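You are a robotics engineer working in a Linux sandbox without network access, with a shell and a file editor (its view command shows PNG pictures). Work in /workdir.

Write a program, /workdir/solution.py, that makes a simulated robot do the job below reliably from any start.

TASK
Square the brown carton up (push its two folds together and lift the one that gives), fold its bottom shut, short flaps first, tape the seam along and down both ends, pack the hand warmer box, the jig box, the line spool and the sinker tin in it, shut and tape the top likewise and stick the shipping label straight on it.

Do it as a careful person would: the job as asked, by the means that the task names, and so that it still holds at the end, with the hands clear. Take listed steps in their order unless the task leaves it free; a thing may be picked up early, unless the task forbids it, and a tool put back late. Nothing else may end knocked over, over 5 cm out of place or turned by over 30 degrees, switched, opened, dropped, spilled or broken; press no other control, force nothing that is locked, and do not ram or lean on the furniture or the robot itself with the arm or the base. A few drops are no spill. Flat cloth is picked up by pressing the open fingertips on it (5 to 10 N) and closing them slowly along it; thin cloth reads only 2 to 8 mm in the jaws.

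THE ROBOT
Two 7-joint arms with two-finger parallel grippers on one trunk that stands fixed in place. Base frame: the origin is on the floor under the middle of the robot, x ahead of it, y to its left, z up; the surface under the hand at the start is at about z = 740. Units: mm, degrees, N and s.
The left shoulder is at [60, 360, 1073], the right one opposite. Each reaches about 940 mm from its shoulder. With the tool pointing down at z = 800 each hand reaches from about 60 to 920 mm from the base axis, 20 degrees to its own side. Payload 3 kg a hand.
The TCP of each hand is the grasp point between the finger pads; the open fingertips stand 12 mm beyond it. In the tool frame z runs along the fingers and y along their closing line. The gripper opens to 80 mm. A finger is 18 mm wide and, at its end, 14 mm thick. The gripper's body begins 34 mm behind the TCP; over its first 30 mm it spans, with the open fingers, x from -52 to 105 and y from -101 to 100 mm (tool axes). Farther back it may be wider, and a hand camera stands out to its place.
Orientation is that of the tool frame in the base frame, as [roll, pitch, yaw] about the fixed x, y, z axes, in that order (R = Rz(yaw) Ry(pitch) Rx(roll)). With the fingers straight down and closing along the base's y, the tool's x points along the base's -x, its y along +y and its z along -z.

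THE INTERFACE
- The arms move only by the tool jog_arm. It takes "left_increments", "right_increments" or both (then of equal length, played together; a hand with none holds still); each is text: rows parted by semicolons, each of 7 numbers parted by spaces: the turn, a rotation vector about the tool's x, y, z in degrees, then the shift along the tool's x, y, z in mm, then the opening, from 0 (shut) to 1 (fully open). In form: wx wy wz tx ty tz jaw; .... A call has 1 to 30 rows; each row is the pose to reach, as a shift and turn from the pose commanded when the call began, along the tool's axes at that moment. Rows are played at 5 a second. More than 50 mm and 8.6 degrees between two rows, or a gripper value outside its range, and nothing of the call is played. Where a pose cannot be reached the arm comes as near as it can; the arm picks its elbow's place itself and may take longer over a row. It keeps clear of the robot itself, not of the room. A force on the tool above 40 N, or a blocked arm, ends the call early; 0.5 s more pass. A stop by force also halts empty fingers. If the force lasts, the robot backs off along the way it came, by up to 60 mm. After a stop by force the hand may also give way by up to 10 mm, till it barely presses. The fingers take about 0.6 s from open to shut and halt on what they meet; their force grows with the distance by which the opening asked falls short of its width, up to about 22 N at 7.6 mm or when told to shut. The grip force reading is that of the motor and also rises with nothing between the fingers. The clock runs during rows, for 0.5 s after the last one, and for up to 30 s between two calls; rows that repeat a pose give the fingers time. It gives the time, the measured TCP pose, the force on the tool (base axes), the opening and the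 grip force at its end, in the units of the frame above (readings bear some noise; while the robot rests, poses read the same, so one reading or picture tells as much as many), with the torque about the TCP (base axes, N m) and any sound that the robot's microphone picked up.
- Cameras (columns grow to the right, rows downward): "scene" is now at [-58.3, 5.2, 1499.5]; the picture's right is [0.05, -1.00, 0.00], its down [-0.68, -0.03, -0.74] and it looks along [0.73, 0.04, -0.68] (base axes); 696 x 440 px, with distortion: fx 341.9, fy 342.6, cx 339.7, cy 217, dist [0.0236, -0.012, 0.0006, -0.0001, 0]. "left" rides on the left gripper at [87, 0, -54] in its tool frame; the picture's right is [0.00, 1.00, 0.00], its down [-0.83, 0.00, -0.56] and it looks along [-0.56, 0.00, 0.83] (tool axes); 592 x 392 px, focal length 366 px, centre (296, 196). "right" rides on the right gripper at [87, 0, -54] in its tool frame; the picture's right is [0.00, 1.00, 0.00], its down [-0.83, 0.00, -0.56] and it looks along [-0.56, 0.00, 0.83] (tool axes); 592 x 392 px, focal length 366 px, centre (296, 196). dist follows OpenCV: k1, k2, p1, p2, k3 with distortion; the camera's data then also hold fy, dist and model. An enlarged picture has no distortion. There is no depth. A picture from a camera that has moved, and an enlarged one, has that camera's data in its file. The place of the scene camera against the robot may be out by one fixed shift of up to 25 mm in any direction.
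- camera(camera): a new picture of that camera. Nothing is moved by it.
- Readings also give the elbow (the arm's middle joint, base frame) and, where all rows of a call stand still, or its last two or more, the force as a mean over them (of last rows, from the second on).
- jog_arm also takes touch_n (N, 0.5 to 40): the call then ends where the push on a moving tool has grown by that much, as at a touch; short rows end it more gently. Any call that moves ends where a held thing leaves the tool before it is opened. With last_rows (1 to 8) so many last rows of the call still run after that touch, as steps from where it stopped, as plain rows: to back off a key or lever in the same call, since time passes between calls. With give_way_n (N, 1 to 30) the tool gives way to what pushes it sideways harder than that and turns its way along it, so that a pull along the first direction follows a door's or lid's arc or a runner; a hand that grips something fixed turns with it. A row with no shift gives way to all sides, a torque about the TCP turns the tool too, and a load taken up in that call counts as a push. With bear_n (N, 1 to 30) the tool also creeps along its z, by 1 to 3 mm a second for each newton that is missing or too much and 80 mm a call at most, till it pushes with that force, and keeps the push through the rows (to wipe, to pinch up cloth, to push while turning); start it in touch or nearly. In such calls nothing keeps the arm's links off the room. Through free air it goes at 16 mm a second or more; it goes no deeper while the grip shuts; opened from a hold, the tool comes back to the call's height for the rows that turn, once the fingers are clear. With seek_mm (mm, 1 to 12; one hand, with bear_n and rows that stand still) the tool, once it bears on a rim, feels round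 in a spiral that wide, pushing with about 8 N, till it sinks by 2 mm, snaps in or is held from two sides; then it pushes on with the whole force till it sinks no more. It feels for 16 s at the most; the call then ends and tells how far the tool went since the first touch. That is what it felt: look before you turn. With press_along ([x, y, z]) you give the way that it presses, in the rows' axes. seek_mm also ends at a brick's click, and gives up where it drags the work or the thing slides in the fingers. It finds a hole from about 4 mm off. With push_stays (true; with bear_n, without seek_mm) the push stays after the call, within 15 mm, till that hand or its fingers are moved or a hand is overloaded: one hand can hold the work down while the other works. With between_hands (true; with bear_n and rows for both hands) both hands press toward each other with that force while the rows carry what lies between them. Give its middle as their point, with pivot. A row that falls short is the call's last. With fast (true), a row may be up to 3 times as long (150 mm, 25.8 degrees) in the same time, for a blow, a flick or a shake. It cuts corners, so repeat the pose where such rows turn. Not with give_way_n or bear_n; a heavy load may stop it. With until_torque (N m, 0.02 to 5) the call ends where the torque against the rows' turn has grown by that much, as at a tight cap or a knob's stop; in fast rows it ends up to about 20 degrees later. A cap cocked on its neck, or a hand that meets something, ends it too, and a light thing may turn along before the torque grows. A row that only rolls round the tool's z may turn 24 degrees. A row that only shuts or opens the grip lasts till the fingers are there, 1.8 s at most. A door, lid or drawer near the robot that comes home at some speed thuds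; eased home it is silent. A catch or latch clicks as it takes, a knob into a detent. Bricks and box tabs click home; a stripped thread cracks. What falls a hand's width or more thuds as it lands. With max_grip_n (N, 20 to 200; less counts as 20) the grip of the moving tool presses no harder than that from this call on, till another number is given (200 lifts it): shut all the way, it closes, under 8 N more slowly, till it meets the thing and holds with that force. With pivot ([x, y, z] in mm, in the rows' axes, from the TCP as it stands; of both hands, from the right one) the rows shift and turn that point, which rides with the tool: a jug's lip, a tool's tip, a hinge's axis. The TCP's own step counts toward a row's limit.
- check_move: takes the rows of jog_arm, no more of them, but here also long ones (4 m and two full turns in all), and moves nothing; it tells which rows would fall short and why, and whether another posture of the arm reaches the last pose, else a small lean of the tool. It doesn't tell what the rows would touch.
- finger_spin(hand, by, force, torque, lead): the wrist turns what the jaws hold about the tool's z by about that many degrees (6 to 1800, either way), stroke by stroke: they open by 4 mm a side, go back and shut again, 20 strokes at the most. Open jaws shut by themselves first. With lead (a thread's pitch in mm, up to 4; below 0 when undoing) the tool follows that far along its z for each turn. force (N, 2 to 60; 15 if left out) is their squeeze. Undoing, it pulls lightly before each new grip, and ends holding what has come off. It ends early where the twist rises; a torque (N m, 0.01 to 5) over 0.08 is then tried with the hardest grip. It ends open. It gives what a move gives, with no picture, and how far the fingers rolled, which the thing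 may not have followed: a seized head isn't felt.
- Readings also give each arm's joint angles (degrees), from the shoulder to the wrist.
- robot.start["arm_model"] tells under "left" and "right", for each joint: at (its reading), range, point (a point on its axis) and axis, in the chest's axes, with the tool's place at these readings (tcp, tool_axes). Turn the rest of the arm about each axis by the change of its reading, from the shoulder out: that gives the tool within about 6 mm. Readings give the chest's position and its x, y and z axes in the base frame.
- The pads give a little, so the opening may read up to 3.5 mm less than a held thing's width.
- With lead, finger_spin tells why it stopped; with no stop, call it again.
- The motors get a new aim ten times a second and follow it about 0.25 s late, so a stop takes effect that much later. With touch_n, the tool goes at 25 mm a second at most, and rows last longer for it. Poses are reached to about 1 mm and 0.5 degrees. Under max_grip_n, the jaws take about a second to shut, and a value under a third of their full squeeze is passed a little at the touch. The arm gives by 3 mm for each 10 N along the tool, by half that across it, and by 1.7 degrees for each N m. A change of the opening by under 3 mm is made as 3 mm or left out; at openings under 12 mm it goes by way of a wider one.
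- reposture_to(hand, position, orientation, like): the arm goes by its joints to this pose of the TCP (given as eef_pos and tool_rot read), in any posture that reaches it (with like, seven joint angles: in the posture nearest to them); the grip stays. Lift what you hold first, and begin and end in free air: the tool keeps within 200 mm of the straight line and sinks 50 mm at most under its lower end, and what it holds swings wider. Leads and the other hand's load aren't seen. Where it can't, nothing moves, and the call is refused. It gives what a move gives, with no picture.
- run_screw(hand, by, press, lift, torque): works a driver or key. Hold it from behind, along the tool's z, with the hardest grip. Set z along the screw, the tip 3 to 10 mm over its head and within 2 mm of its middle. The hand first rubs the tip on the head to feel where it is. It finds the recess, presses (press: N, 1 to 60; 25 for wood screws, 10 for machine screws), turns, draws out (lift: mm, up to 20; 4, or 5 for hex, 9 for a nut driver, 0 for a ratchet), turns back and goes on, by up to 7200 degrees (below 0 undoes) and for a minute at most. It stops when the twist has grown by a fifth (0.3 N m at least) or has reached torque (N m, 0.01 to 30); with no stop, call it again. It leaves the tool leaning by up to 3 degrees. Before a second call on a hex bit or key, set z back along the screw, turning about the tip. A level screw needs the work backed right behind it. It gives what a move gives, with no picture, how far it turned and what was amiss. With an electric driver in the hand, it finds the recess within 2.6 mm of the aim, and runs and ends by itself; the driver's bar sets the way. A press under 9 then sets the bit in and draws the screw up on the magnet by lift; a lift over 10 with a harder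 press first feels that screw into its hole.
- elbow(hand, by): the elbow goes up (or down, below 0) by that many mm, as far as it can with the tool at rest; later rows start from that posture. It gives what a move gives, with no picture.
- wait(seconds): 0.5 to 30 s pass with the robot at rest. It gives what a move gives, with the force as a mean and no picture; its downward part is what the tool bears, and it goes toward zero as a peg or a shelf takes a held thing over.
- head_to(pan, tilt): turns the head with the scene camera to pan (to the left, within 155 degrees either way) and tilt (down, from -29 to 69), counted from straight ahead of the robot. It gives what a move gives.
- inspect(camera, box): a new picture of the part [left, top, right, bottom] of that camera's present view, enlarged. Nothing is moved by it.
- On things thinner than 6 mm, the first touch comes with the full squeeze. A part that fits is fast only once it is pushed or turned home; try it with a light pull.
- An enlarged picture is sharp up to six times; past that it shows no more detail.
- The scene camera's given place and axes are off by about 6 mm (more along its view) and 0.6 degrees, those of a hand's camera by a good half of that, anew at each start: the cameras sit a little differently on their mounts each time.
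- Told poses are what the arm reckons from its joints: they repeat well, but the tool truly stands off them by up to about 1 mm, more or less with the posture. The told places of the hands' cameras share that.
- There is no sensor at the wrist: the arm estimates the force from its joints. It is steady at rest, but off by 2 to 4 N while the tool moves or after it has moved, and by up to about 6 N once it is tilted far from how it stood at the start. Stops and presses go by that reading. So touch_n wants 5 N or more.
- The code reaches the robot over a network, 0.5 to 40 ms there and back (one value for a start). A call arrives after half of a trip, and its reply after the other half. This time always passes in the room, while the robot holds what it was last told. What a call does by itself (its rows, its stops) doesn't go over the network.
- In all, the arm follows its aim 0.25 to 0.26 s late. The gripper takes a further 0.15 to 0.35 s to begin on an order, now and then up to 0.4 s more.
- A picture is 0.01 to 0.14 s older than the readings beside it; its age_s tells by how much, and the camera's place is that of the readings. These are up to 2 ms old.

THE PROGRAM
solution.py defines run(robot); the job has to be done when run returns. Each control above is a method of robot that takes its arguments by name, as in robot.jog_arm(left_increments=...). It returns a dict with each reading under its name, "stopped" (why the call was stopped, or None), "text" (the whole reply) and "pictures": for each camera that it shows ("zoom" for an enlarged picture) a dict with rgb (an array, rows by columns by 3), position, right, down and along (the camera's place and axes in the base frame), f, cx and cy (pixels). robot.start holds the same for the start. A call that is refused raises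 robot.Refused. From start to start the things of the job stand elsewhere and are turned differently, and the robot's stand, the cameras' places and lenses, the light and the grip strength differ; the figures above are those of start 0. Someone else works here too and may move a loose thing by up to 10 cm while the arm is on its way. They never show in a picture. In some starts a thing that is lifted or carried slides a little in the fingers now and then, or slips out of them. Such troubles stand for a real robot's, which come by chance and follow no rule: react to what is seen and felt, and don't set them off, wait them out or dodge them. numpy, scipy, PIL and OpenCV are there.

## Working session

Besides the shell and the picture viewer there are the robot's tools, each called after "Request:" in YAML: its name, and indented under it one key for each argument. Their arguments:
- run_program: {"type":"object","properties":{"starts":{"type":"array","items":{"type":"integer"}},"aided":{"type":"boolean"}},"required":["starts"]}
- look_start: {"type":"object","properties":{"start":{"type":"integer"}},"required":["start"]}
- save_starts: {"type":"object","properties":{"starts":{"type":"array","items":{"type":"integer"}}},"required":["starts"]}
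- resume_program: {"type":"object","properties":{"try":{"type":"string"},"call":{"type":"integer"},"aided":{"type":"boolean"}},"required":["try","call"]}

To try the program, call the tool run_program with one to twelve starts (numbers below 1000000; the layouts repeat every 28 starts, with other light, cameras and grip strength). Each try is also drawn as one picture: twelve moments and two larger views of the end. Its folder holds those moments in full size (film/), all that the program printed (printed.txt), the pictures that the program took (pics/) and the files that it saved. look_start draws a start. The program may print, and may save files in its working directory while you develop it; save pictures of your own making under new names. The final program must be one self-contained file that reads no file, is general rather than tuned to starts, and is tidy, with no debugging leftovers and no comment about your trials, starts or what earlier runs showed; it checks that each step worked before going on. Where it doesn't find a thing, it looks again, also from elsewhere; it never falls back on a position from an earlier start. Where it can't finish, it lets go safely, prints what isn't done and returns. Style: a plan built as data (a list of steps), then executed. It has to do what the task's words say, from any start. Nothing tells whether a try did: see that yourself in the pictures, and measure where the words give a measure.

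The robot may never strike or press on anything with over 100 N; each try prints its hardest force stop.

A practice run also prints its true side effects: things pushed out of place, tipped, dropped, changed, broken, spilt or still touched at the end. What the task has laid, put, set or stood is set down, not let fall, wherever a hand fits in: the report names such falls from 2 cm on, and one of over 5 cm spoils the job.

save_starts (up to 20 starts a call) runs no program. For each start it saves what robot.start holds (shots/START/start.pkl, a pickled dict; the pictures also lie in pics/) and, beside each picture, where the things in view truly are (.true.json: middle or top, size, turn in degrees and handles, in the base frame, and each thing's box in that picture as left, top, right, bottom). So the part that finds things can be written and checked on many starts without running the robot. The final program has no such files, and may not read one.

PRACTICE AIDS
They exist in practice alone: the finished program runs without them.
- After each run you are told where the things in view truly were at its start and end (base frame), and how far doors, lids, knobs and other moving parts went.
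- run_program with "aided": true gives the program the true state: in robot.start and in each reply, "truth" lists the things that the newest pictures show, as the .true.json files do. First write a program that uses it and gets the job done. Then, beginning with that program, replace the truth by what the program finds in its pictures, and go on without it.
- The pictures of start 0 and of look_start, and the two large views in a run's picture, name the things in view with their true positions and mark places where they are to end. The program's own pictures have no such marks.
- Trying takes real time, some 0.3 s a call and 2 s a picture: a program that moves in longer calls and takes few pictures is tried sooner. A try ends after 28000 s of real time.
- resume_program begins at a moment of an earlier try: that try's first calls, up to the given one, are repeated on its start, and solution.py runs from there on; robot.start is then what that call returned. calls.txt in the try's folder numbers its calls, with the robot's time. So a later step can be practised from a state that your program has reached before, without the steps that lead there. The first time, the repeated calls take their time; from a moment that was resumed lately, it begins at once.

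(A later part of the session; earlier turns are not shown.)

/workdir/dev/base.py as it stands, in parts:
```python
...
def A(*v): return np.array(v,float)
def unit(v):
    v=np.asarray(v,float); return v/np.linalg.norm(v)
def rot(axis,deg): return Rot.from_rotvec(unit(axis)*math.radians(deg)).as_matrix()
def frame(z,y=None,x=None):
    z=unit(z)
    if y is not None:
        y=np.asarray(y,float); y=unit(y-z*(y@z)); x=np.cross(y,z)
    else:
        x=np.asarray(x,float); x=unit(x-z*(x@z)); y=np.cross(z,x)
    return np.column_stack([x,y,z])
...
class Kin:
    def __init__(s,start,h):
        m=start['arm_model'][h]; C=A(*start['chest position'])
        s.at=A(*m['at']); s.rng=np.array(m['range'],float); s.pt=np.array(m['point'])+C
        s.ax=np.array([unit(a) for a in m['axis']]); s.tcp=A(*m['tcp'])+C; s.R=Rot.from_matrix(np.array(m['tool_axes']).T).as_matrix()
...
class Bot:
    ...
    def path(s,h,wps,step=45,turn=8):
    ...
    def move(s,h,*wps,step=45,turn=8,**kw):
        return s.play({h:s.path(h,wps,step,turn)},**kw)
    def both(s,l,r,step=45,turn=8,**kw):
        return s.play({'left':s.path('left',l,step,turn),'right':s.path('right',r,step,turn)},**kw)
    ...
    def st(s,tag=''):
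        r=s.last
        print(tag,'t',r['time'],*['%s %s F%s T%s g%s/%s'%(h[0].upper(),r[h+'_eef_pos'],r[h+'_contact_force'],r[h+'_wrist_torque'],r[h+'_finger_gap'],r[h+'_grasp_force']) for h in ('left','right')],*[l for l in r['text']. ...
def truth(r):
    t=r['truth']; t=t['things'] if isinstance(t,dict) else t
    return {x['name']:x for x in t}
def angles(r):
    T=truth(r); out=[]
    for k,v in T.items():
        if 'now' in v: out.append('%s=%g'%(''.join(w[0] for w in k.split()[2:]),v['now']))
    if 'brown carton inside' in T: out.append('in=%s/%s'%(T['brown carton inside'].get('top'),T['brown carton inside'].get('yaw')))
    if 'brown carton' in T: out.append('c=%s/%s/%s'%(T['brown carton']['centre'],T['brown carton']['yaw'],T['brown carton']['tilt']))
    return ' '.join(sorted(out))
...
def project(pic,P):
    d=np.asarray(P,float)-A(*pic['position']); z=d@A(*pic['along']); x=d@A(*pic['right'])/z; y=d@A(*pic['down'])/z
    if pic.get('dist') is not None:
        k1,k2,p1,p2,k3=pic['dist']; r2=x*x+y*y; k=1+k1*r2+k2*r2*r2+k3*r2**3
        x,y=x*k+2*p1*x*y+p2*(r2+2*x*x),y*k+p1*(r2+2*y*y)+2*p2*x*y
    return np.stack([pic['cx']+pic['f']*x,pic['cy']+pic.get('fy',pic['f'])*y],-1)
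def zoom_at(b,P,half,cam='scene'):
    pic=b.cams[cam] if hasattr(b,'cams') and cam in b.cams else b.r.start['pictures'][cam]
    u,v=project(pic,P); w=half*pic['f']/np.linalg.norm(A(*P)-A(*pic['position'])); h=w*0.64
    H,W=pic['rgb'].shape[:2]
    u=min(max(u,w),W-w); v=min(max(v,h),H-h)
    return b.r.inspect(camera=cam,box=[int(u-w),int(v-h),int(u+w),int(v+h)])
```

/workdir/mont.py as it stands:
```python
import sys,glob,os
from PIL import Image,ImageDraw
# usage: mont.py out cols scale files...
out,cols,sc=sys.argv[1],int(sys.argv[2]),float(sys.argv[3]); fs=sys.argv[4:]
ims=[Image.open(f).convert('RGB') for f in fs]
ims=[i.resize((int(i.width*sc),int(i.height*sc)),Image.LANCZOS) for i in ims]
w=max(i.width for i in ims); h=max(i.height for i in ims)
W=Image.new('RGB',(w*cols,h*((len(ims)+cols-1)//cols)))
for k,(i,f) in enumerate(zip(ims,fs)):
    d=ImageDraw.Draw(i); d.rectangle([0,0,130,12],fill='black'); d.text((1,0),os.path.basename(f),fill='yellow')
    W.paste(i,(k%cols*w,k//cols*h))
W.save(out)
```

Request:
run_program:
  starts: [18]
  aided: true

```text
start 18: the program ran to its end; ended at 27 s after 27 calls; force stops 0; side effects: none; picture: runs/006_start18/film.png
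truly, at the start (base frame, mm): brown carton middle [577.0, -214.0, 742.0], turned -88.0 degrees; hand warmer box middle [748.0, 114.0, 757.0], turned -139.0 degrees; brown carton inside top [532.0, -216.0, 818.0], turned -88.0 degrees; jig box middle [548.0, 1.0, 753.0], turned -70.0 degrees; line spool middle [508.0, 196.0, 752.0], turned -27.0 degrees; sinker tin middle [584.0, 105.0, 754.0], turned -165.0 degrees; shipping label middle [770.0, -32.0, 815.0], turned -81.0 degrees; brown carton back wall middle [582.0, -364.0, 751.0], turned to 178.0 degrees (shut 90.0, open 0.0); brown carton back bottom flap middle [494.0, -367.0, 751.0], turned to 0.0 degrees (shut 90.0, open 0.0); brown carton back top flap middle [671.0, -361.0, 751.0], turned to 0.0 degrees (shut 90.0, open 0.0); brown carton left wall middle [576.0, -189.0, 748.0], turned to 2.0 degrees (shut 90.0, open 0.0); brown carton front bottom flap middle [488.0, -218.0, 742.0], turned to 0.0 degrees (shut 90.0, open 0.0); brown carton left bottom flap middle [491.0, -192.0, 748.0], turned to 0.0 degrees (shut 90.0, open 0.0); brown carton front top flap middle [666.0, -211.0, 742.0], turned to 0.0 degrees (shut 90.0, open 0.0); brown carton left top flap middle [661.0, -186.0, 748.0], turned to 0.0 degrees (shut 90.0, open 0.0); blue tape gun middle [661.0, -571.0, 769.0], turned 15.0 degrees
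truly, at the end (base frame, mm): hand warmer box middle [748.0, 114.0, 757.0], turned -139.0 degrees; brown carton inside top [532.0, -216.0, 818.0], turned -88.0 degrees; jig box middle [548.0, 1.0, 753.0], turned -70.0 degrees; line spool middle [508.0, 196.0, 752.0], turned -27.0 degrees; sinker tin middle [584.0, 105.0, 754.0], turned -165.0 degrees; shipping label middle [770.0, -32.0, 815.0], turned -81.0 degrees; brown carton left wall middle [576.0, -189.0, 748.0], turned to 2.0 degrees (shut 90.0, open 0.0); brown carton left bottom flap middle [491.0, -192.0, 748.0], turned to 0.0 degrees (shut 90.0, open 0.0); brown carton front bottom flap middle [488.0, -218.0, 742.0], turned to 0.0 degrees (shut 90.0, open 0.0); brown carton left top flap middle [661.0, -186.0, 748.0], turned to 0.0 degrees (shut 90.0, open 0.0); brown carton front top flap middle [666.0, -211.0, 742.0], turned to 0.0 degrees (shut 90.0, open 0.0); brown carton back wall middle [582.0, -364.0, 751.0], turned to 178.0 degrees (shut 90.0, open 0.0); brown carton back bottom flap middle [494.0, -367.0, 751.0], turned to 0.0 degrees (shut 90.0, open 0.0); brown carton back top flap middle [671.0, -361.0, 751.0], turned to 0.0 degrees (shut 90.0, open 0.0); label feeder middle [796.0, -28.0, 777.0], turned -81.0 degrees
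truly, parts that move: brown carton back wall turns from 90 (shut) to 0 (open) degrees: 178 at the start, 178 to 178 on the way, 178 at the end; brown carton back bottom flap turns from 90 (shut) to 0 (open) degrees: 0 at the start, 0 to 0 on the way, 0 at the end; brown carton back top flap turns from 90 (shut) to 0 (open) degrees: 0 at the start, 0 to 0 on the way, 0 at the end; brown carton left wall turns from 90 (shut) to 0 (open) degrees: 2 at the start, 2 to 2 on the way, 2 at the end; brown carton front bottom flap turns from 90 (shut) to 0 (open) degrees: 0 at the start, 0 to 0 on the way, 0 at the end; brown carton left bottom flap turns from 90 (shut) to 0 (open) degrees: 0 at the start, 0 to 0 on the way, 0 at the end; brown carton front top flap turns from 90 (shut) to 0 (open) degrees: 0 at the start, 0 to 0 on the way, 0 at the end; brown carton left top flap turns from 90 (shut) to 0 (open) degrees: 0 at the start, 0 to 0 on the way, 0 at the end
SHORT right [ 740. -550. 1005.] [ 724. -529. 1011.] 3.5 [-8.4, 64.7, -5.3, 23.6, -9.6, 119.6, -28.1] 
right [ 740. -550. 1005.] [723.5, -529.0, 1010.8] [-8.4, 64.7, -5.3, 23.6, -9.6, 119.6, -28.1] [ 723.7 -528.3 1010.7]
SHORT right [ 836. -554.  827.] [ 724. -530. 1008.] 1.4 [-8.3, 63.8, -5.5, 25.8, -9.5, 118.3, -27.9] 
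right [ 836. -554.  827.] [724.4, -529.7, 1007.6] [-8.3, 63.8, -5.5, 25.8, -9.5, 118.3, -27.9] [ 724.6 -529.4 1007.2]
right [ 797. -525.  876.] [797.5, -524.5, 875.6] [4.7, 53.4, -23.5, 70.0, 12.2, 60.0, 61.9] [ 798.  -524.7  876. ]
SHORT right [ 830. -521.  870.] [ 817. -522.  872.] 7.1 [-2.2, 73.8, -23.4, 30.3, 11.3, 86.6, 72.2] 
right [ 830. -521.  870.] [817.1, -522.0, 871.6] [-2.2, 73.8, -23.4, 30.3, 11.3, 86.6, 72.2] [ 817.1 -522.1  870.9]
right [ 793. -613.  873.] [791.9, -613.1, 872.6] [-25.0, 55.7, 5.2, 62.6, 10.3, 61.9, -125.9] [ 792.1 -613.2  872. ]
right [ 608. -704.  942.] [607.4, -703.3, 942.9] [-36.9, 26.0, 2.0, 101.8, 15.1, 55.5, -142.8] [ 607.2 -703.7  942.8]
[558.6, -200.9, 1051.3] [-179.8, 0.0, 179.9]
left [ 560.  106. 1142.] [560.0, 105.9, 1141.9] [38.2, -6.0, -23.9, 124.6, 61.5, 61.9, -107.6] [ 560.5  106.3 1141.8]
[558.8, -200.4, 1050.8] [179.9, -0.1, -89.7]
left [ 560.  106. 1142.] [560.0, 106.1, 1141.7] [38.2, -6.1, -23.8, 124.7, 61.5, 61.8, -107.5] [ 559.8  105.7 1141.9]
```

```bash
cd /workdir; p=runs/006_start18/pics; ls $p/*.png | xargs -n1 basename | tr '\n' ' ';  python3 mont.py /tmp/a.png 3 0.9 $(ls $p/*.png | sed -n '4p;8,30p')
```

```text
000_left.png 000_right.png 000_scene.png 002_right.png 003_zoom.png 005_right.png 006_zoom.png 009_right.png 010_zoom.png 012_right.png 013_zoom.png 017_right.png 018_zoom.png 020_right.png 025_left.png 026_zoom.png 030_left.png 031_zoom.png 
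```

View /tmp/a.png

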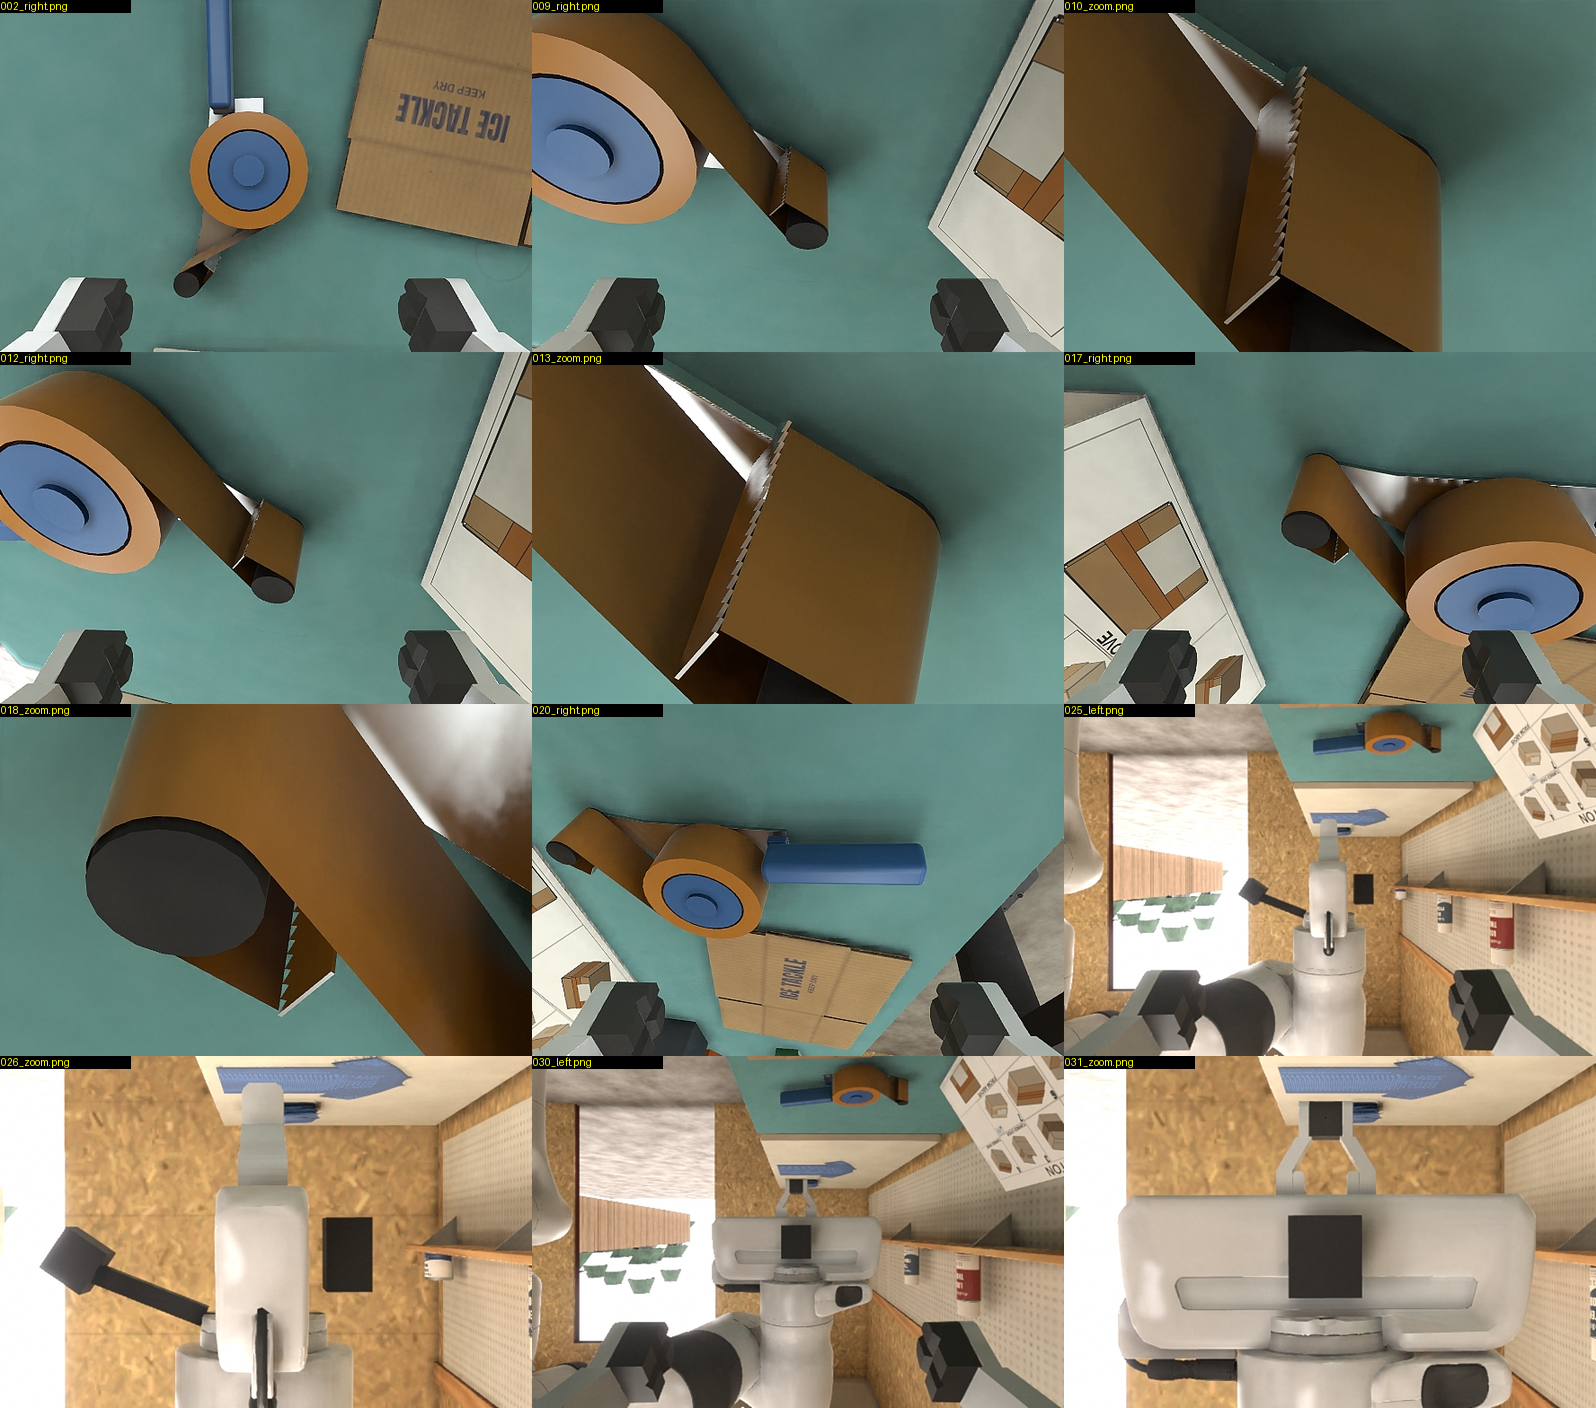

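```bash
cd /workdir; cat > util.py <<'E'
import json,sys,numpy as np,cv2
sys.path.insert(0,'/workdir/dev')
from base import *
from PIL import Image
def load(p):
    p=p[:-4] if p.endswith('.png') else p
    d=json.load(open(p+'.json')); d['rgb']=np.array(Image.open(p+'.png').convert('RGB')); return d
def ortho(pic,o,ex,ey,xr,yr,s=3,grid=20):
    xs=np.arange(xr[0],xr[1],1/s); ys=np.arange(yr[1],yr[0],-1/s)
    P=A(*o)+xs[None,:,None]*A(*ex)+ys[:,None,None]*A(*ey)
    uv=project(pic,P).astype(np.float32)-0.5
    im=cv2.remap(pic['rgb'],uv[...,0],uv[...,1],cv2.INTER_CUBIC)
    if grid:
        ov=im.copy()
        for x in range(int(np.ceil(xr[0]/grid))*grid,xr[1],grid):
            u=int((x-xr[0])*s); cv2.line(ov,(u,0),(u,im.shape[0]),(255,0,0) if x==0 else (255,255,0),1); cv2.putText(im,str(x),(u+1,10),0,0.35,(255,255,255),1); cv2.putText(ov,str(x),(u+1,10),0,0.35,(255,255,255),1)
        for y in range(int(np.ceil(yr[0]/grid))*grid,yr[1],grid):
            v=int((yr[1]-y)*s); cv2.line(ov,(0,v),(im.shape[1],v),(255,0,0) if y==0 else (255,255,0),1); cv2.putText(im,str(y),(1,v-1),0,0.35,(255,255,255),1); cv2.putText(ov,str(y),(1,v-1),0,0.35,(255,255,255),1)
        im=cv2.addWeighted(im,0.65,ov,0.35,0)
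    return im
def stack(ims,path,horiz=True):
    if horiz:
        h=max(i.shape[0] for i in ims); W=np.hstack([np.pad(i,((0,h-i.shape[0]),(0,4),(0,0))) for i in ims])
    else:
        w=max(i.shape[1] for i in ims); W=np.vstack([np.pad(i,((0,4),(0,w-i.shape[1]),(0,0))) for i in ims])
    if path: Image.fromarray(W).save(path)
    return W
def ray(pic,u,v):
    return A(*pic['position']),unit(A(*pic['along'])+A(*pic['right'])*(u-pic['cx'])/pic['f']+A(*pic['down'])*(v-pic['cy'])/pic.get('fy',pic['f']))
def tri(*obs):
    M=np.zeros((3,3)); b=np.zeros(3)
    for pic,u,v in obs:
        o,d=ray(pic,u,v); Q=np.eye(3)-np.outer(d,d); M+=Q; b+=Q@o
    return np.linalg.solve(M,b)
E
python3 -c "
from util import *
p='runs/006_start18/pics/'
a=ortho(load(p+'026_zoom'),[558.6,-200.9,1051.3],[-1,0,0],[0,0,1],(-70,120),(-20,140),3.5,10)
b=ortho(load(p+'031_zoom'),[558.8,-200.4,1050.8],[-1,0,0],[0,0,1],(-120,120),(-20,140),3.5,10)
h=stack([a,b],None)
g=A(661,-571,795); ex=rot(Z,15)@X; ey=rot(Z,15)@Y
c=ortho(load(p+'002_right'),g,ex,ey,(-170,170),(-80,80),2.6,10)
d=ortho(load(p+'009_right'),g,ex,ey,(80,170),(-80,10),4.6,10)
stack([h,stack([c,d],None)],'/tmp/a.png',False)
"
```

```text
(no output)
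```

View /tmp/a.png

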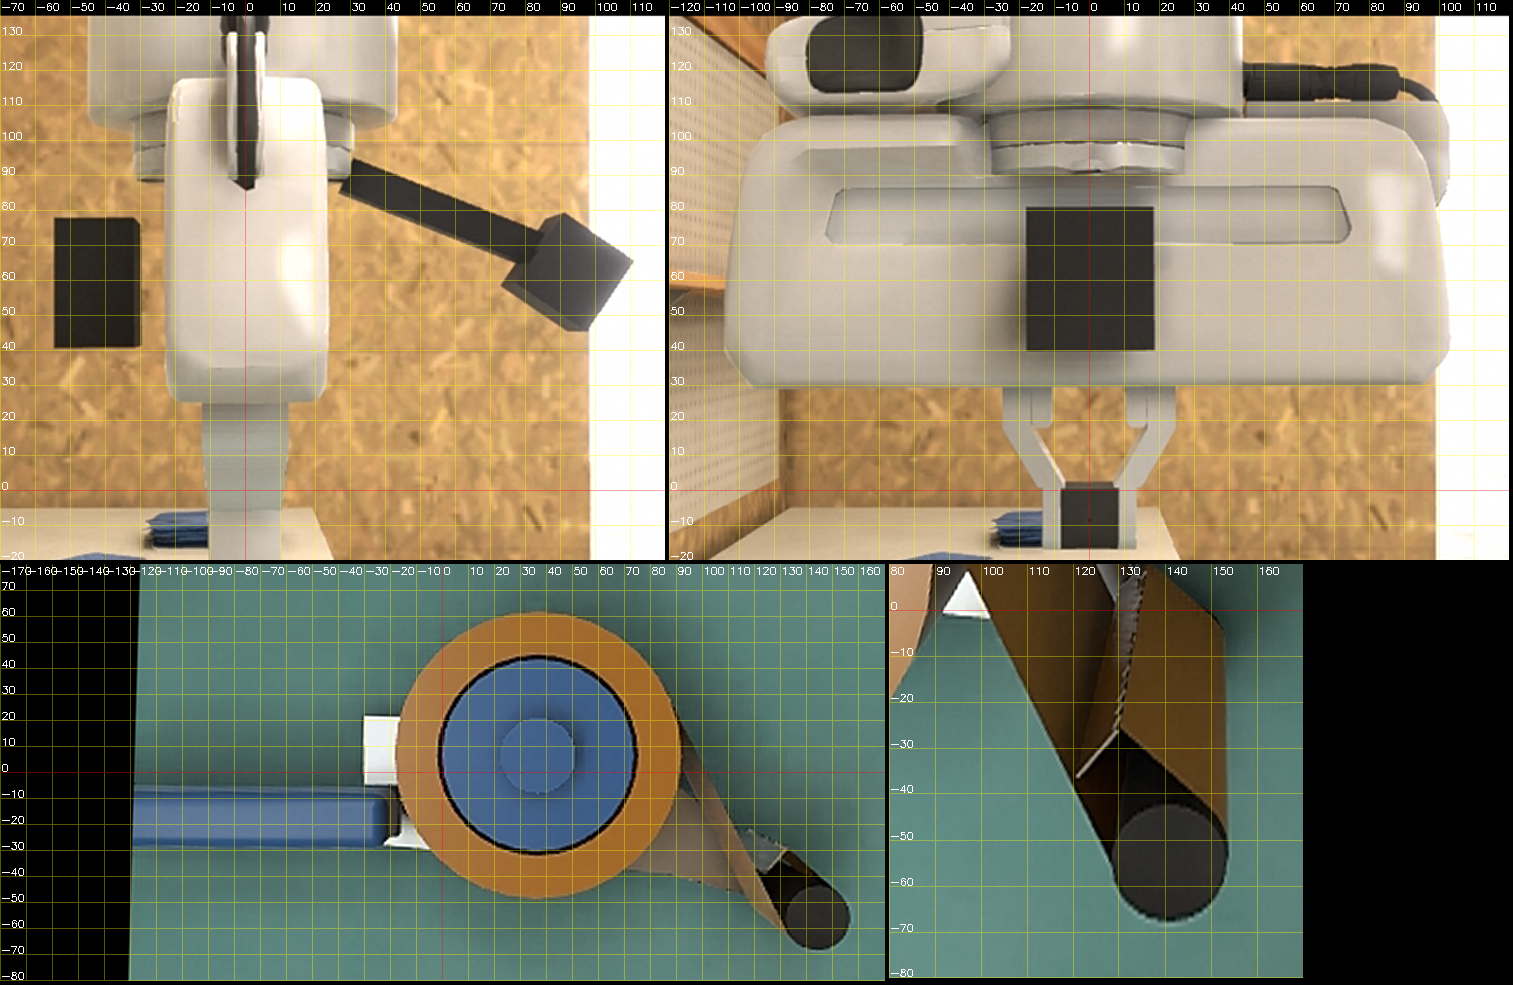

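```bash
cd /workdir; cat > dev/a1.py <<'E'
def run(robot):
    b=Bot(robot)
    T=truth(robot.start); t=T['brown carton inside']; yaw=t['yaw']+90
    ex=rot(Z,yaw)@X; ey=rot(Z,yaw)@Y
    c=A(*t['top'])+45*ex; c[2]=740
    def peek(tag):
        r=zoom_at(b,c+A(0,-40,70),300); b.st(tag); print('    ',angles(r))
    # left stop
    tl=20
    zl=-Z*math.cos(math.radians(tl))-ey*math.sin(math.radians(tl))
    RL=frame(zl,x=ey)
    tipL=c+ey*103+Z*6   # lower front edge of the fingertip
    def left_at(edge,R): return edge-R@A(-9,0,12)
    RR=frame(-Z,y=ey)
    pR=c-ey*(250+14+8)+Z*13.5
    b.both([(left_at(tipL+ey*8+Z*80,RL),RL,0.75)],[(pR+Z*80,RR,0)])
    b.both([(left_at(tipL+ey*6+Z*1.5,RL),RL,0.75)],[(pR,RR,0)],step=20)
    peek('down')
    b.move('left',(left_at(tipL+Z*1.5-ey*2,RL),))
    b.move('right',(pR+ey*25,),touch_n=10,step=5)
    peek('touch')
    p0=b.cmd['right'][0].copy()
    def arc(th,slide):
        t=math.radians(th)
        return p0+ey*150*(1-math.cos(t))+Z*(150*math.sin(t)-slide)
    b.move('right',(p0+ey*1,))
    for a0,a1 in [(0,10),(10,20),(20,35),(35,50),(50,68)]:
        b.move('right',*[(arc(a,max(0,(a-25)*0.6)),) for a in np.linspace(a0,a1,6)[1:]])
        peek(a1)
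    b.move('right',*[(arc(a,25),) for a in np.linspace(68,30,8)[1:]])
    peek('back')
    b.move('right',(b.cmd['right'][0]-ey*30,))
    peek('free')
    robot.wait(seconds=10)
    peek('wait')
E
cat dev/base.py dev/a1.py > solution.py
```

```text
(no output)
```

Request:
run_program:
  starts: [18]
  aided: true

```text
start 18: the program ran to its end; ended at 28 s after 23 calls; force stops 0; side effects: parcel left is still touched; picture: runs/007_start18/film.png
truly, at the start (base frame, mm): brown carton middle [577.0, -214.0, 742.0], turned -88.0 degrees; hand warmer box middle [748.0, 114.0, 757.0], turned -139.0 degrees; brown carton inside top [532.0, -216.0, 818.0], turned -88.0 degrees; jig box middle [548.0, 1.0, 753.0], turned -70.0 degrees; line spool middle [508.0, 196.0, 752.0], turned -27.0 degrees; sinker tin middle [584.0, 105.0, 754.0], turned -165.0 degrees; shipping label middle [770.0, -32.0, 815.0], turned -81.0 degrees; brown carton back wall middle [582.0, -364.0, 751.0], turned to 178.0 degrees (shut 90.0, open 0.0); brown carton back bottom flap middle [494.0, -367.0, 751.0], turned to 0.0 degrees (shut 90.0, open 0.0); brown carton back top flap middle [671.0, -361.0, 751.0], turned to 0.0 degrees (shut 90.0, open 0.0); brown carton left wall middle [576.0, -189.0, 748.0], turned to 2.0 degrees (shut 90.0, open 0.0); brown carton front bottom flap middle [488.0, -218.0, 742.0], turned to 0.0 degrees (shut 90.0, open 0.0); brown carton left bottom flap middle [491.0, -192.0, 748.0], turned to 0.0 degrees (shut 90.0, open 0.0); brown carton front top flap middle [666.0, -211.0, 742.0], turned to 0.0 degrees (shut 90.0, open 0.0); brown carton left top flap middle [661.0, -186.0, 748.0], turned to 0.0 degrees (shut 90.0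, open 0.0); blue tape gun middle [661.0, -571.0, 769.0], turned 15.0 degrees
truly, at the end (base frame, mm): brown carton middle [577.0, -207.0, 742.0], turned -88.0 degrees; hand warmer box middle [748.0, 114.0, 757.0], turned -139.0 degrees; brown carton inside top [533.0, -208.0, 818.0], turned -88.0 degrees; jig box middle [548.0, 1.0, 753.0], turned -70.0 degrees; line spool middle [508.0, 196.0, 752.0], turned -27.0 degrees; sinker tin middle [584.0, 105.0, 754.0], turned -165.0 degrees; shipping label middle [770.0, -32.0, 815.0], turned -81.0 degrees; brown carton left wall middle [576.0, -181.0, 748.0], turned to 2.0 degrees (shut 90.0, open 0.0); brown carton right wall middle [583.0, -382.0, 744.0], turned to 2.0 degrees (shut 90.0, open 0.0); brown carton left bottom flap middle [491.0, -184.0, 748.0], turned to 0.0 degrees (shut 90.0, open 0.0); brown carton left top flap middle [661.0, -179.0, 748.0], turned to 0.0 degrees (shut 90.0, open 0.0); blue tape gun middle [661.0, -571.0, 769.0], turned 15.0 degrees; brown carton back wall middle [582.0, -356.0, 751.0], turned to 178.0 degrees (shut 90.0, open 0.0); brown carton front bottom flap middle [488.0, -210.0, 742.0], turned to 0.0 degrees (shut 90.0, open 0.0); brown carton front top flap middle [666.0, -204.0, 742.0], turned to 0.0 degrees (shut 90.0, open 0.0); brown carton right bottom flap middle [498.0, -384.0, 744.0], turned to -0.0 degrees (shut 90.0, open 0.0)
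truly, parts that move: brown carton back wall turns from 90 (shut) to 0 (open) degrees: 178 at the start, 178 to 178 on the way, 178 at the end; brown carton back bottom flap turns from 90 (shut) to 0 (open) degrees: 0 at the start, 0 to 0 on the way, 0 at the end; brown carton back top flap turns from 90 (shut) to 0 (open) degrees: 0 at the start, 0 to 0 on the way, 0 at the end; brown carton left wall turns from 90 (shut) to 0 (open) degrees: 2 at the start, 2 to 2 on the way, 2 at the end; brown carton front bottom flap turns from 90 (shut) to 0 (open) degrees: 0 at the start, 0 to 0 on the way, 0 at the end; brown carton left bottom flap turns from 90 (shut) to 0 (open) degrees: 0 at the start, 0 to 0 on the way, 0 at the end; brown carton front top flap turns from 90 (shut) to 0 (open) degrees: 0 at the start, 0 to 0 on the way, 0 at the end; brown carton left top flap turns from 90 (shut) to 0 (open) degrees: 0 at the start, 0 to 0 on the way, 0 at the end
73.7, -99.9, 757.0] F[1.3, 2.1, 3.1] T[-0.06, 0.24, -0.14] g60.0/0.1 R [585.2, -472.4, 754.0] F[1.2, -1.7, -1.6] T[0.08, 0.2, 0.03] g0.0/33.0
     bbf=0 bw=178 c=[577.0, -206.0, 742.0]/-88.0/0 fbf=0 ftf=0 in=[533.0, -208.0, 818.0]/-88.0 lbf=0 ltf=0 lw=2 rbf=-0
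10 t 8.9 L [573.6, -99.7, 757.0] F[1.3, 1.2, 3.5] T[-0.07, 0.25, -0.09] g60.0/0.1 R [585.6, -470.2, 779.2] F[0.7, -3.0, -1.5] T[0.17, 0.13, 0.04] g0.0/32.4
     bbf=0 bw=178 c=[577.0, -206.0, 742.0]/-88.0/0 fbf=0 ftf=0 in=[533.0, -208.0, 818.0]/-88.0 lbf=0 ltf=0 lw=2 rbf=-0
20 t 10.4 L [573.6, -99.7, 756.9] F[0.9, 1.5, 4.1] T[-0.13, 0.22, -0.12] g60.0/0.1 R [585.5, -463.0, 804.7] F[0.9, -2.8, -1.8] T[0.19, 0.16, -0.12] g0.0/32.6
     bbf=0 bw=178 c=[577.0, -206.0, 742.0]/-88.0/0 fbf=0 ftf=0 in=[533.0, -208.0, 818.0]/-88.0 lbf=0 ltf=0 lw=2 rbf=-0
35 t 12.0 L [573.6, -99.7, 756.9] F[1.4, 1.0, 3.5] T[-0.07, 0.25, -0.14] g60.0/0.0 R [585.1, -445.3, 833.3] F[0.6, -2.6, -1.6] T[0.18, 0.17, -0.14] g0.0/32.9
     bbf=0 btf=0 bw=178 c=[577.0, -206.0, 742.0]/-88.0/0 fbf=0 ftf=0 in=[533.0, -208.0, 818.0]/-88.0 lbf=0 ltf=0 lw=2 rbf=-0
50 t 13.5 L [573.6, -99.7, 756.9] F[1.2, 0.8, 3.8] T[-0.08, 0.22, -0.1] g60.0/0.0 R [583.2, -418.4, 853.4] F[0.8, -1.5, -2.1] T[-0.04, 0.08, -0.02] g0.0/32.5
     bbf=0 btf=0 bw=178 c=[577.0, -206.0, 742.0]/-88.0/0 fbf=0 ftf=0 in=[533.0, -208.0, 818.0]/-88.0 lbf=0 ltf=0 lw=2 rbf=-0
68 t 15.1 L [573.6, -99.7, 756.9] F[1.2, 1.1, 3.7] T[-0.08, 0.24, -0.12] g60.0/0.0 R [582.3, -378.1, 866.5] F[3.4, -2.4, -1.5] T[0.18, 0.4, -0.08] g0.0/32.6
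     bbf=0 btf=0 bw=178 c=[577.0, -206.0, 742.0]/-88.0/0 fbf=0 ftf=0 in=[533.0, -208.0, 818.0]/-88.0 lbf=0 ltf=0 lw=2 rbf=-0
back t 17.0 L [573.6, -99.6, 756.9] F[0.8, 1.8, 4.2] T[-0.08, 0.23, -0.1] g60.0/0.1 R [585.1, -452.1, 803.6] F[0.2, 0.1, -1.1] T[-0.08, 0.14, 0.02] g0.0/32.3
     bbf=0 btf=0 bw=178 c=[577.0, -206.0, 742.0]/-88.0/0 fbf=0 ftf=0 in=[533.0, -208.0, 818.0]/-88.0 lbf=0 ltf=0 lw=2 rbf=-0
free t 17.8 L [573.6, -99.4, 756.8] F[0.5, 2.8, 5.5] T[-0.04, 0.21, -0.1] g60.0/0.1 R [586.5, -481.9, 804.1] F[1.0, 0.3, -0.4] T[-0.15, 0.27, -0.01] g0.0/32.7
     bbf=0 bw=178 c=[577.0, -207.0, 742.0]/-88.0/0 fbf=0 ftf=0 in=[533.0, -208.0, 818.0]/-88.0 lbf=0 ltf=0 lw=2 rbf=-0
wait t 17.8 L [573.6, -99.4, 756.8] F[0.5, 2.8, 5.5] T[-0.04, 0.21, -0.1] g60.0/0.1 R [586.5, -481.9, 804.1] F[1.0, 0.3, -0.4] T[-0.15, 0.27, -0.01] g0.0/32.7
     bbf=0 bw=178 c=[577.0, -207.0, 742.0]/-88.0/0 fbf=0 ftf=0 in=[533.0, -208.0, 818.0]/-88.0 lbf=0 ltf=0 lw=2 rbf=-0
```

```bash
cd /workdir; head -c 1200 runs/007_start18/printed.txt; p=runs/007_start18/pics; python3 mont.py /tmp/a.png 2 0.9 $(ls $p/*zoom.png | sed -n '1,4p')
```

```text
down t 4.3 L [572.7, -93.0, 756.2] F[0.9, 1.3, 3.4] T[0.05, 0.27, 0.05] g60.0/0.0 R [586.6, -486.0, 754.2] F[0.3, 0.0, 0.5] T[-0.13, 0.13, -0.01] g0.0/33.1
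     bbf=0 bw=178 c=[577.0, -214.0, 742.0]/-88.0/0 fbf=0 ftf=0 in=[532.0, -216.0, 818.0]/-88.0 lbf=0 ltf=0 lw=2 rbf=-0
STOP stopped in row 6 (right hand): the force on the tool changed by as much as was asked; the commanded pose now lies on the row's line, as far along as the tool got
touch t 6.6 L [573.7, -99.9, 757.0] F[1.3, 2.1, 3.1] T[-0.06, 0.24, -0.14] g60.0/0.1 R [585.2, -472.4, 754.0] F[1.2, -1.7, -1.6] T[0.08, 0.2, 0.03] g0.0/33.0
     bbf=0 bw=178 c=[577.0, -206.0, 742.0]/-88.0/0 fbf=0 ftf=0 in=[533.0, -208.0, 818.0]/-88.0 lbf=0 ltf=0 lw=2 rbf=-0
10 t 8.9 L [573.6, -99.7, 757.0] F[1.3, 1.2, 3.5] T[-0.07, 0.25, -0.09] g60.0/0.1 R [585.6, -470.2, 779.2] F[0.7, -3.0, -1.5] T[0.17, 0.13, 0.04] g0.0/32.4
     bbf=0 bw=178 c=[577.0, -206.0, 742.0]/-88.0/0 fbf=0 ftf=0 in=[533.0, -208.0, 818.0]/-88.0 lbf=0 ltf=0 lw=2 rbf=-0
20 t 10.4 L [573.6, -99.7, 756.9] F[0.9, 1.5, 4.1] T[-0.13, 0.22, -0.12] g60.0/0.1 R [585.5, -463.0, 804.7] F[0.9, -2.8, -1.8] T[0.19, 0.16, -0.12] g0.0/32.6
     bbf=0 bw=178 c=[577.0, -206.0, 742.0]/-88.0
```

View /tmp/a.png

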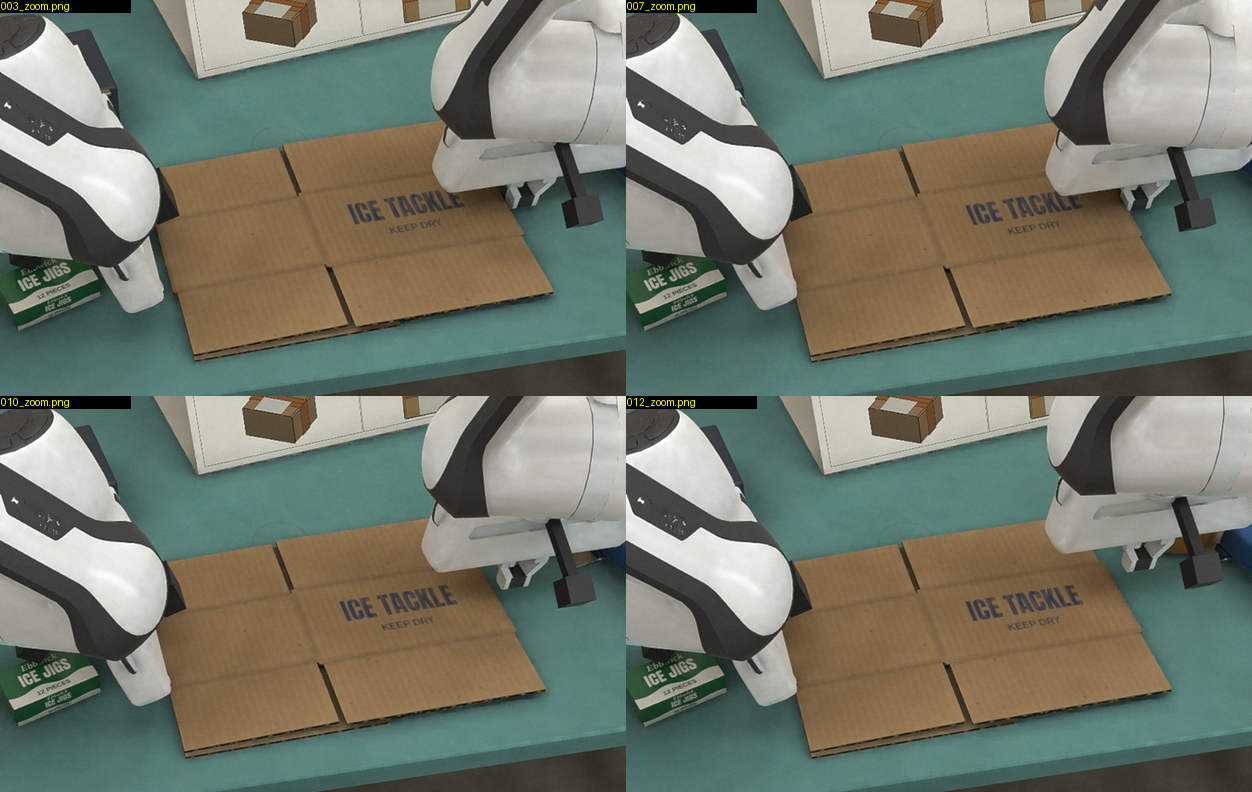

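```bash
cd /workdir; cat > dev/a1.py <<'E'
def run(robot):
    b=Bot(robot)
    T=truth(robot.start); t=T['brown carton inside']; yaw=t['yaw']+90
    ex=rot(Z,yaw)@X; ey=rot(Z,yaw)@Y
    c=A(*t['top'])+45*ex; c[2]=740
    def peek(tag):
        r=zoom_at(b,c+A(0,-40,70),300); b.st(tag); print('    ',angles(r))
    def left(tl,dy=0,dz=0):
        R=frame(-Z*math.cos(math.radians(tl))-ey*math.sin(math.radians(tl)),x=ey)
        return (c+ey*(102+dy)+Z*(1+dz+18*math.sin(math.radians(tl)))-R@A(-9,0,12),R,0.75)
    RR=frame(-Z,y=ey)
    pR=c-ey*(250+14+8)+Z*13
    b.both([left(0,8,80)],[(pR+Z*80,RR,0)])
    b.both([left(0,6)],[(pR,RR,0)],step=20)
    b.move('left',left(0))
    b.move('right',(pR+ey*25,),touch_n=8,step=5)
    peek('touch')
    p0=b.cmd['right'][0]+ey*4
    def arc(th,slide):
        t=math.radians(th)
        return p0+ey*150*(1-math.cos(t))+Z*(150*math.sin(t)-slide)
    b.move('right',(p0,))
    b.st('push')
    for a0,a1 in [(0,10),(10,20),(20,35),(35,50),(50,70)]:
        aa=np.linspace(a0,a1,6)[1:]
        b.both([left(max(0,(a-30)*0.55)) for a in aa],[(arc(a,max(0,(a-25)*0.6)),) for a in aa])
        peek(a1)
    b.move('right',*[(arc(a,25),) for a in np.linspace(68,30,8)[1:]])
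    peek('back')
    b.move('right',(b.cmd['right'][0]-ey*30,))
    peek('free')
    b.last=robot.wait(seconds=10)
    peek('wait')
E
cat dev/base.py dev/a1.py > solution.py
```

```text
(no output)
```

Request:
run_program:
  starts: [18]
  aided: true

```text
start 18: the program ran to its end; ended at 28 s after 22 calls; force stops 0; side effects: none; picture: runs/008_start18/film.png
truly, at the start (base frame, mm): brown carton middle [577.0, -214.0, 742.0], turned -88.0 degrees; hand warmer box middle [748.0, 114.0, 757.0], turned -139.0 degrees; brown carton inside top [532.0, -216.0, 818.0], turned -88.0 degrees; jig box middle [548.0, 1.0, 753.0], turned -70.0 degrees; line spool middle [508.0, 196.0, 752.0], turned -27.0 degrees; sinker tin middle [584.0, 105.0, 754.0], turned -165.0 degrees; shipping label middle [770.0, -32.0, 815.0], turned -81.0 degrees; brown carton back wall middle [582.0, -364.0, 751.0], turned to 178.0 degrees (shut 90.0, open 0.0); brown carton back bottom flap middle [494.0, -367.0, 751.0], turned to 0.0 degrees (shut 90.0, open 0.0); brown carton back top flap middle [671.0, -361.0, 751.0], turned to 0.0 degrees (shut 90.0, open 0.0); brown carton left wall middle [576.0, -189.0, 748.0], turned to 2.0 degrees (shut 90.0, open 0.0); brown carton front bottom flap middle [488.0, -218.0, 742.0], turned to 0.0 degrees (shut 90.0, open 0.0); brown carton left bottom flap middle [491.0, -192.0, 748.0], turned to 0.0 degrees (shut 90.0, open 0.0); brown carton front top flap middle [666.0, -211.0, 742.0], turned to 0.0 degrees (shut 90.0, open 0.0); brown carton left top flap middle [661.0, -186.0, 748.0], turned to 0.0 degrees (shut 90.0, open 0.0); blue tape gun middle [661.0, -571.0, 769.0], turned 15.0 degrees
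truly, at the end (base frame, mm): brown carton middle [577.0, -212.0, 742.0], turned -88.0 degrees; hand warmer box middle [748.0, 114.0, 757.0], turned -139.0 degrees; brown carton inside top [532.0, -214.0, 818.0], turned -88.0 degrees; jig box middle [548.0, 1.0, 753.0], turned -70.0 degrees; line spool middle [508.0, 196.0, 752.0], turned -27.0 degrees; sinker tin middle [584.0, 105.0, 754.0], turned -165.0 degrees; shipping label middle [770.0, -32.0, 815.0], turned -81.0 degrees; brown carton left wall middle [576.0, -181.0, 775.0], turned to 23.1 degrees (shut 90.0, open 0.0); brown carton right wall middle [584.0, -382.0, 771.0], turned to 23.1 degrees (shut 90.0, open 0.0); brown carton left top flap middle [661.0, -177.0, 775.0], turned to 0.0 degrees (shut 90.0, open 0.0); brown carton left bottom flap middle [491.0, -184.0, 775.0], turned to 0.0 degrees (shut 90.0, open 0.0); brown carton back wall middle [583.0, -350.0, 805.0], turned to 156.9 degrees (shut 90.0, open 0.0); brown carton right bottom flap middle [499.0, -385.0, 771.0], turned to -0.0 degrees (shut 90.0, open 0.0); blue tape gun middle [661.0, -571.0, 769.0], turned 15.0 degrees; brown carton front top flap middle [666.0, -209.0, 742.0], turned to 0.2 degrees (shut 90.0, open 0.0); brown carton front bottom flap middle [488.0, -216.0, 742.0], turned to 0.1 degrees (shut 90.0, open 0.0)
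truly, parts that move: brown carton back wall turns from 90 (shut) to 0 (open) degrees: 178 at the start, 107.3 to 178 on the way, 156.9 at the end; brown carton back bottom flap turns from 90 (shut) to 0 (open) degrees: 0 at the start, 0 to 0 on the way, -0 at the end; brown carton back top flap turns from 90 (shut) to 0 (open) degrees: 0 at the start, 0 to 0 on the way, -0 at the end; brown carton left wall turns from 90 (shut) to 0 (open) degrees: 2 at the start, 2 to 72.8 on the way, 23.1 at the end; brown carton front bottom flap turns from 90 (shut) to 0 (open) degrees: 0 at the start, 0 to 0.1 on the way, 0.1 at the end; brown carton left bottom flap turns from 90 (shut) to 0 (open) degrees: 0 at the start, 0 to 0 on the way, 0 at the end; brown carton front top flap turns from 90 (shut) to 0 (open) degrees: 0 at the start, 0 to 0.2 on the way, 0.2 at the end; brown carton left top flap turns from 90 (shut) to 0 (open) degrees: 0 at the start, 0 to 0 on the way, 0 at the end
13.0, 818.0]/-88.0 lbf=0 ltf=0 lw=2 rbf=-0
push t 7.5 L [574.3, -100.0, 753.1] F[-0.4, 5.5, 3.9] T[-0.18, 0.13, 0.02] g60.0/0.0 R [585.5, -473.1, 753.3] F[2.0, -8.0, -0.8] T[0.2, 0.2, -0.02] g0.0/32.5
10 t 9.0 L [574.4, -99.3, 752.8] F[0.1, 6.3, 3.2] T[-0.16, 0.12, 0.03] g60.0/0.0 R [585.5, -471.1, 779.1] F[1.8, -8.2, -2.5] T[0.12, 0.23, 0.0] g0.0/32.5
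     bbf=0 bw=178 c=[577.0, -209.0, 749.0]/-88.0/4 fbf=0 ftf=0 in=[532.0, -205.0, 826.0]/-88.0 lbf=0 ltf=0 lw=2 rbf=-0
20 t 10.6 L [574.9, -98.6, 752.6] F[-0.2, 8.9, 4.2] T[-0.16, 0.13, -0.01] g60.0/0.1 R [585.4, -466.4, 805.0] F[0.9, -11.6, -1.8] T[0.18, 0.13, -0.03] g0.0/32.3
     bbf=0 bw=178 c=[577.0, -207.0, 757.0]/-88.0/9 fbf=0 ftf=0 in=[532.0, -198.0, 832.0]/-88.0 lbf=0 ltf=0 lw=2.1 rbf=-0
35 t 12.1 L [575.9, -93.0, 752.3] F[0.4, 19.5, 2.4] T[0.08, 0.11, -0.13] g60.0/0.1 R [585.5, -453.4, 836.0] F[2.0, -23.0, 1.9] T[0.03, 0.32, 0.15] g0.0/32.2
     bbf=0 btf=0 bw=177.9 c=[578.0, -201.0, 765.0]/-88.0/14 fbf=0 ftf=0 in=[533.0, -184.0, 840.0]/-88.0 lbf=0 ltf=0 lw=2.1 rbf=-0
50 t 13.7 L [574.9, -94.7, 753.4] F[1.0, 13.7, -1.3] T[-0.19, 0.32, 0.08] g60.0/0.0 R [584.7, -422.9, 858.1] F[1.5, -13.1, 6.0] T[-0.02, 0.23, 0.13] g0.0/32.2
     bbf=-0 bw=132.3 c=[578.0, -207.0, 743.0]/-88.0/1 fbf=0 ftf=0.1 in=[533.0, -210.0, 820.0]/-88.0 lbf=0 ltf=0 lw=47.8 rbf=-0 rw=47.7
70 t 15.2 L [574.0, -95.1, 755.3] F[1.4, 8.2, -0.9] T[-0.18, 0.2, -0.06] g60.0/0.3 R [584.1, -376.9, 877.5] F[-0.4, -13.5, 21.0] T[0.69, 0.36, 0.11] g0.0/32.2
     bbf=-0 bw=107.3 c=[578.0, -209.0, 746.0]/-87.0/2 fbf=0.1 ftf=0.2 in=[533.0, -214.0, 822.0]/-87.0 lbf=0 ltf=0 lw=72.8 rbf=-0 rw=72.7
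back t 17.2 L [574.7, -93.2, 755.3] F[0.1, 11.0, 1.2] T[0.13, 0.1, -0.23] g60.0/0.2 R [586.8, -456.5, 807.4] F[2.0, -14.0, 6.4] T[0.29, 0.16, 0.01] g0.0/32.9
     bbf=-0 btf=-0 bw=150.1 c=[578.0, -207.0, 744.0]/-88.0/2 fbf=0.1 ftf=0.2 in=[533.0, -210.0, 821.0]/-88.0 lbf=0 ltf=0 lw=29.9 rbf=-0
free t 17.9 L [574.0, -97.2, 755.8] F[0.8, 1.7, 2.6] T[0.04, 0.1, -0.12] g60.0/0.0 R [585.6, -480.8, 803.4] F[1.3, 0.0, -2.0] T[-0.2, 0.22, -0.08] g0.0/32.8
     bbf=-0 bw=156.9 c=[577.0, -212.0, 742.0]/-88.0/0 fbf=0.1 ftf=0.2 in=[532.0, -214.0, 818.0]/-88.0 lbf=0 ltf=0 lw=23.1 rbf=-0
wait t 28.5 L [573.7, -97.9, 755.9] F[0.5, 2.0, 2.1] T[0.02, 0.09, -0.11] g60.0/0.1 R [585.5, -480.9, 803.5] F[1.3, -0.7, -0.6] T[-0.02, 0.16, -0.1] g0.0/32.4
     bbf=-0 bw=156.9 c=[577.0, -212.0, 742.0]/-88.0/0 fbf=0.1 ftf=0.2 in=[532.0, -214.0, 818.0]/-88.0 lbf=0 ltf=0 lw=23.1 rbf=-0
```

```bash
cd /workdir; python3 -c "
from PIL import Image,ImageDraw
import pickle
W=Image.new('RGB',(4*400,7*190))
for s in range(28):
    d=pickle.load(open(f'shots/{s}/start.pkl','rb'))
    i=Image.fromarray(d['pictures']['scene']['rgb']).crop((200,100,640,310)).resize((400,190),Image.LANCZOS); ImageDraw.Draw(i).text((2,2),str(s),fill='red'); W.paste(i,(s%4*400,s//4*190))
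W.save('/tmp/a.png')"
```

```text
(no output)
```

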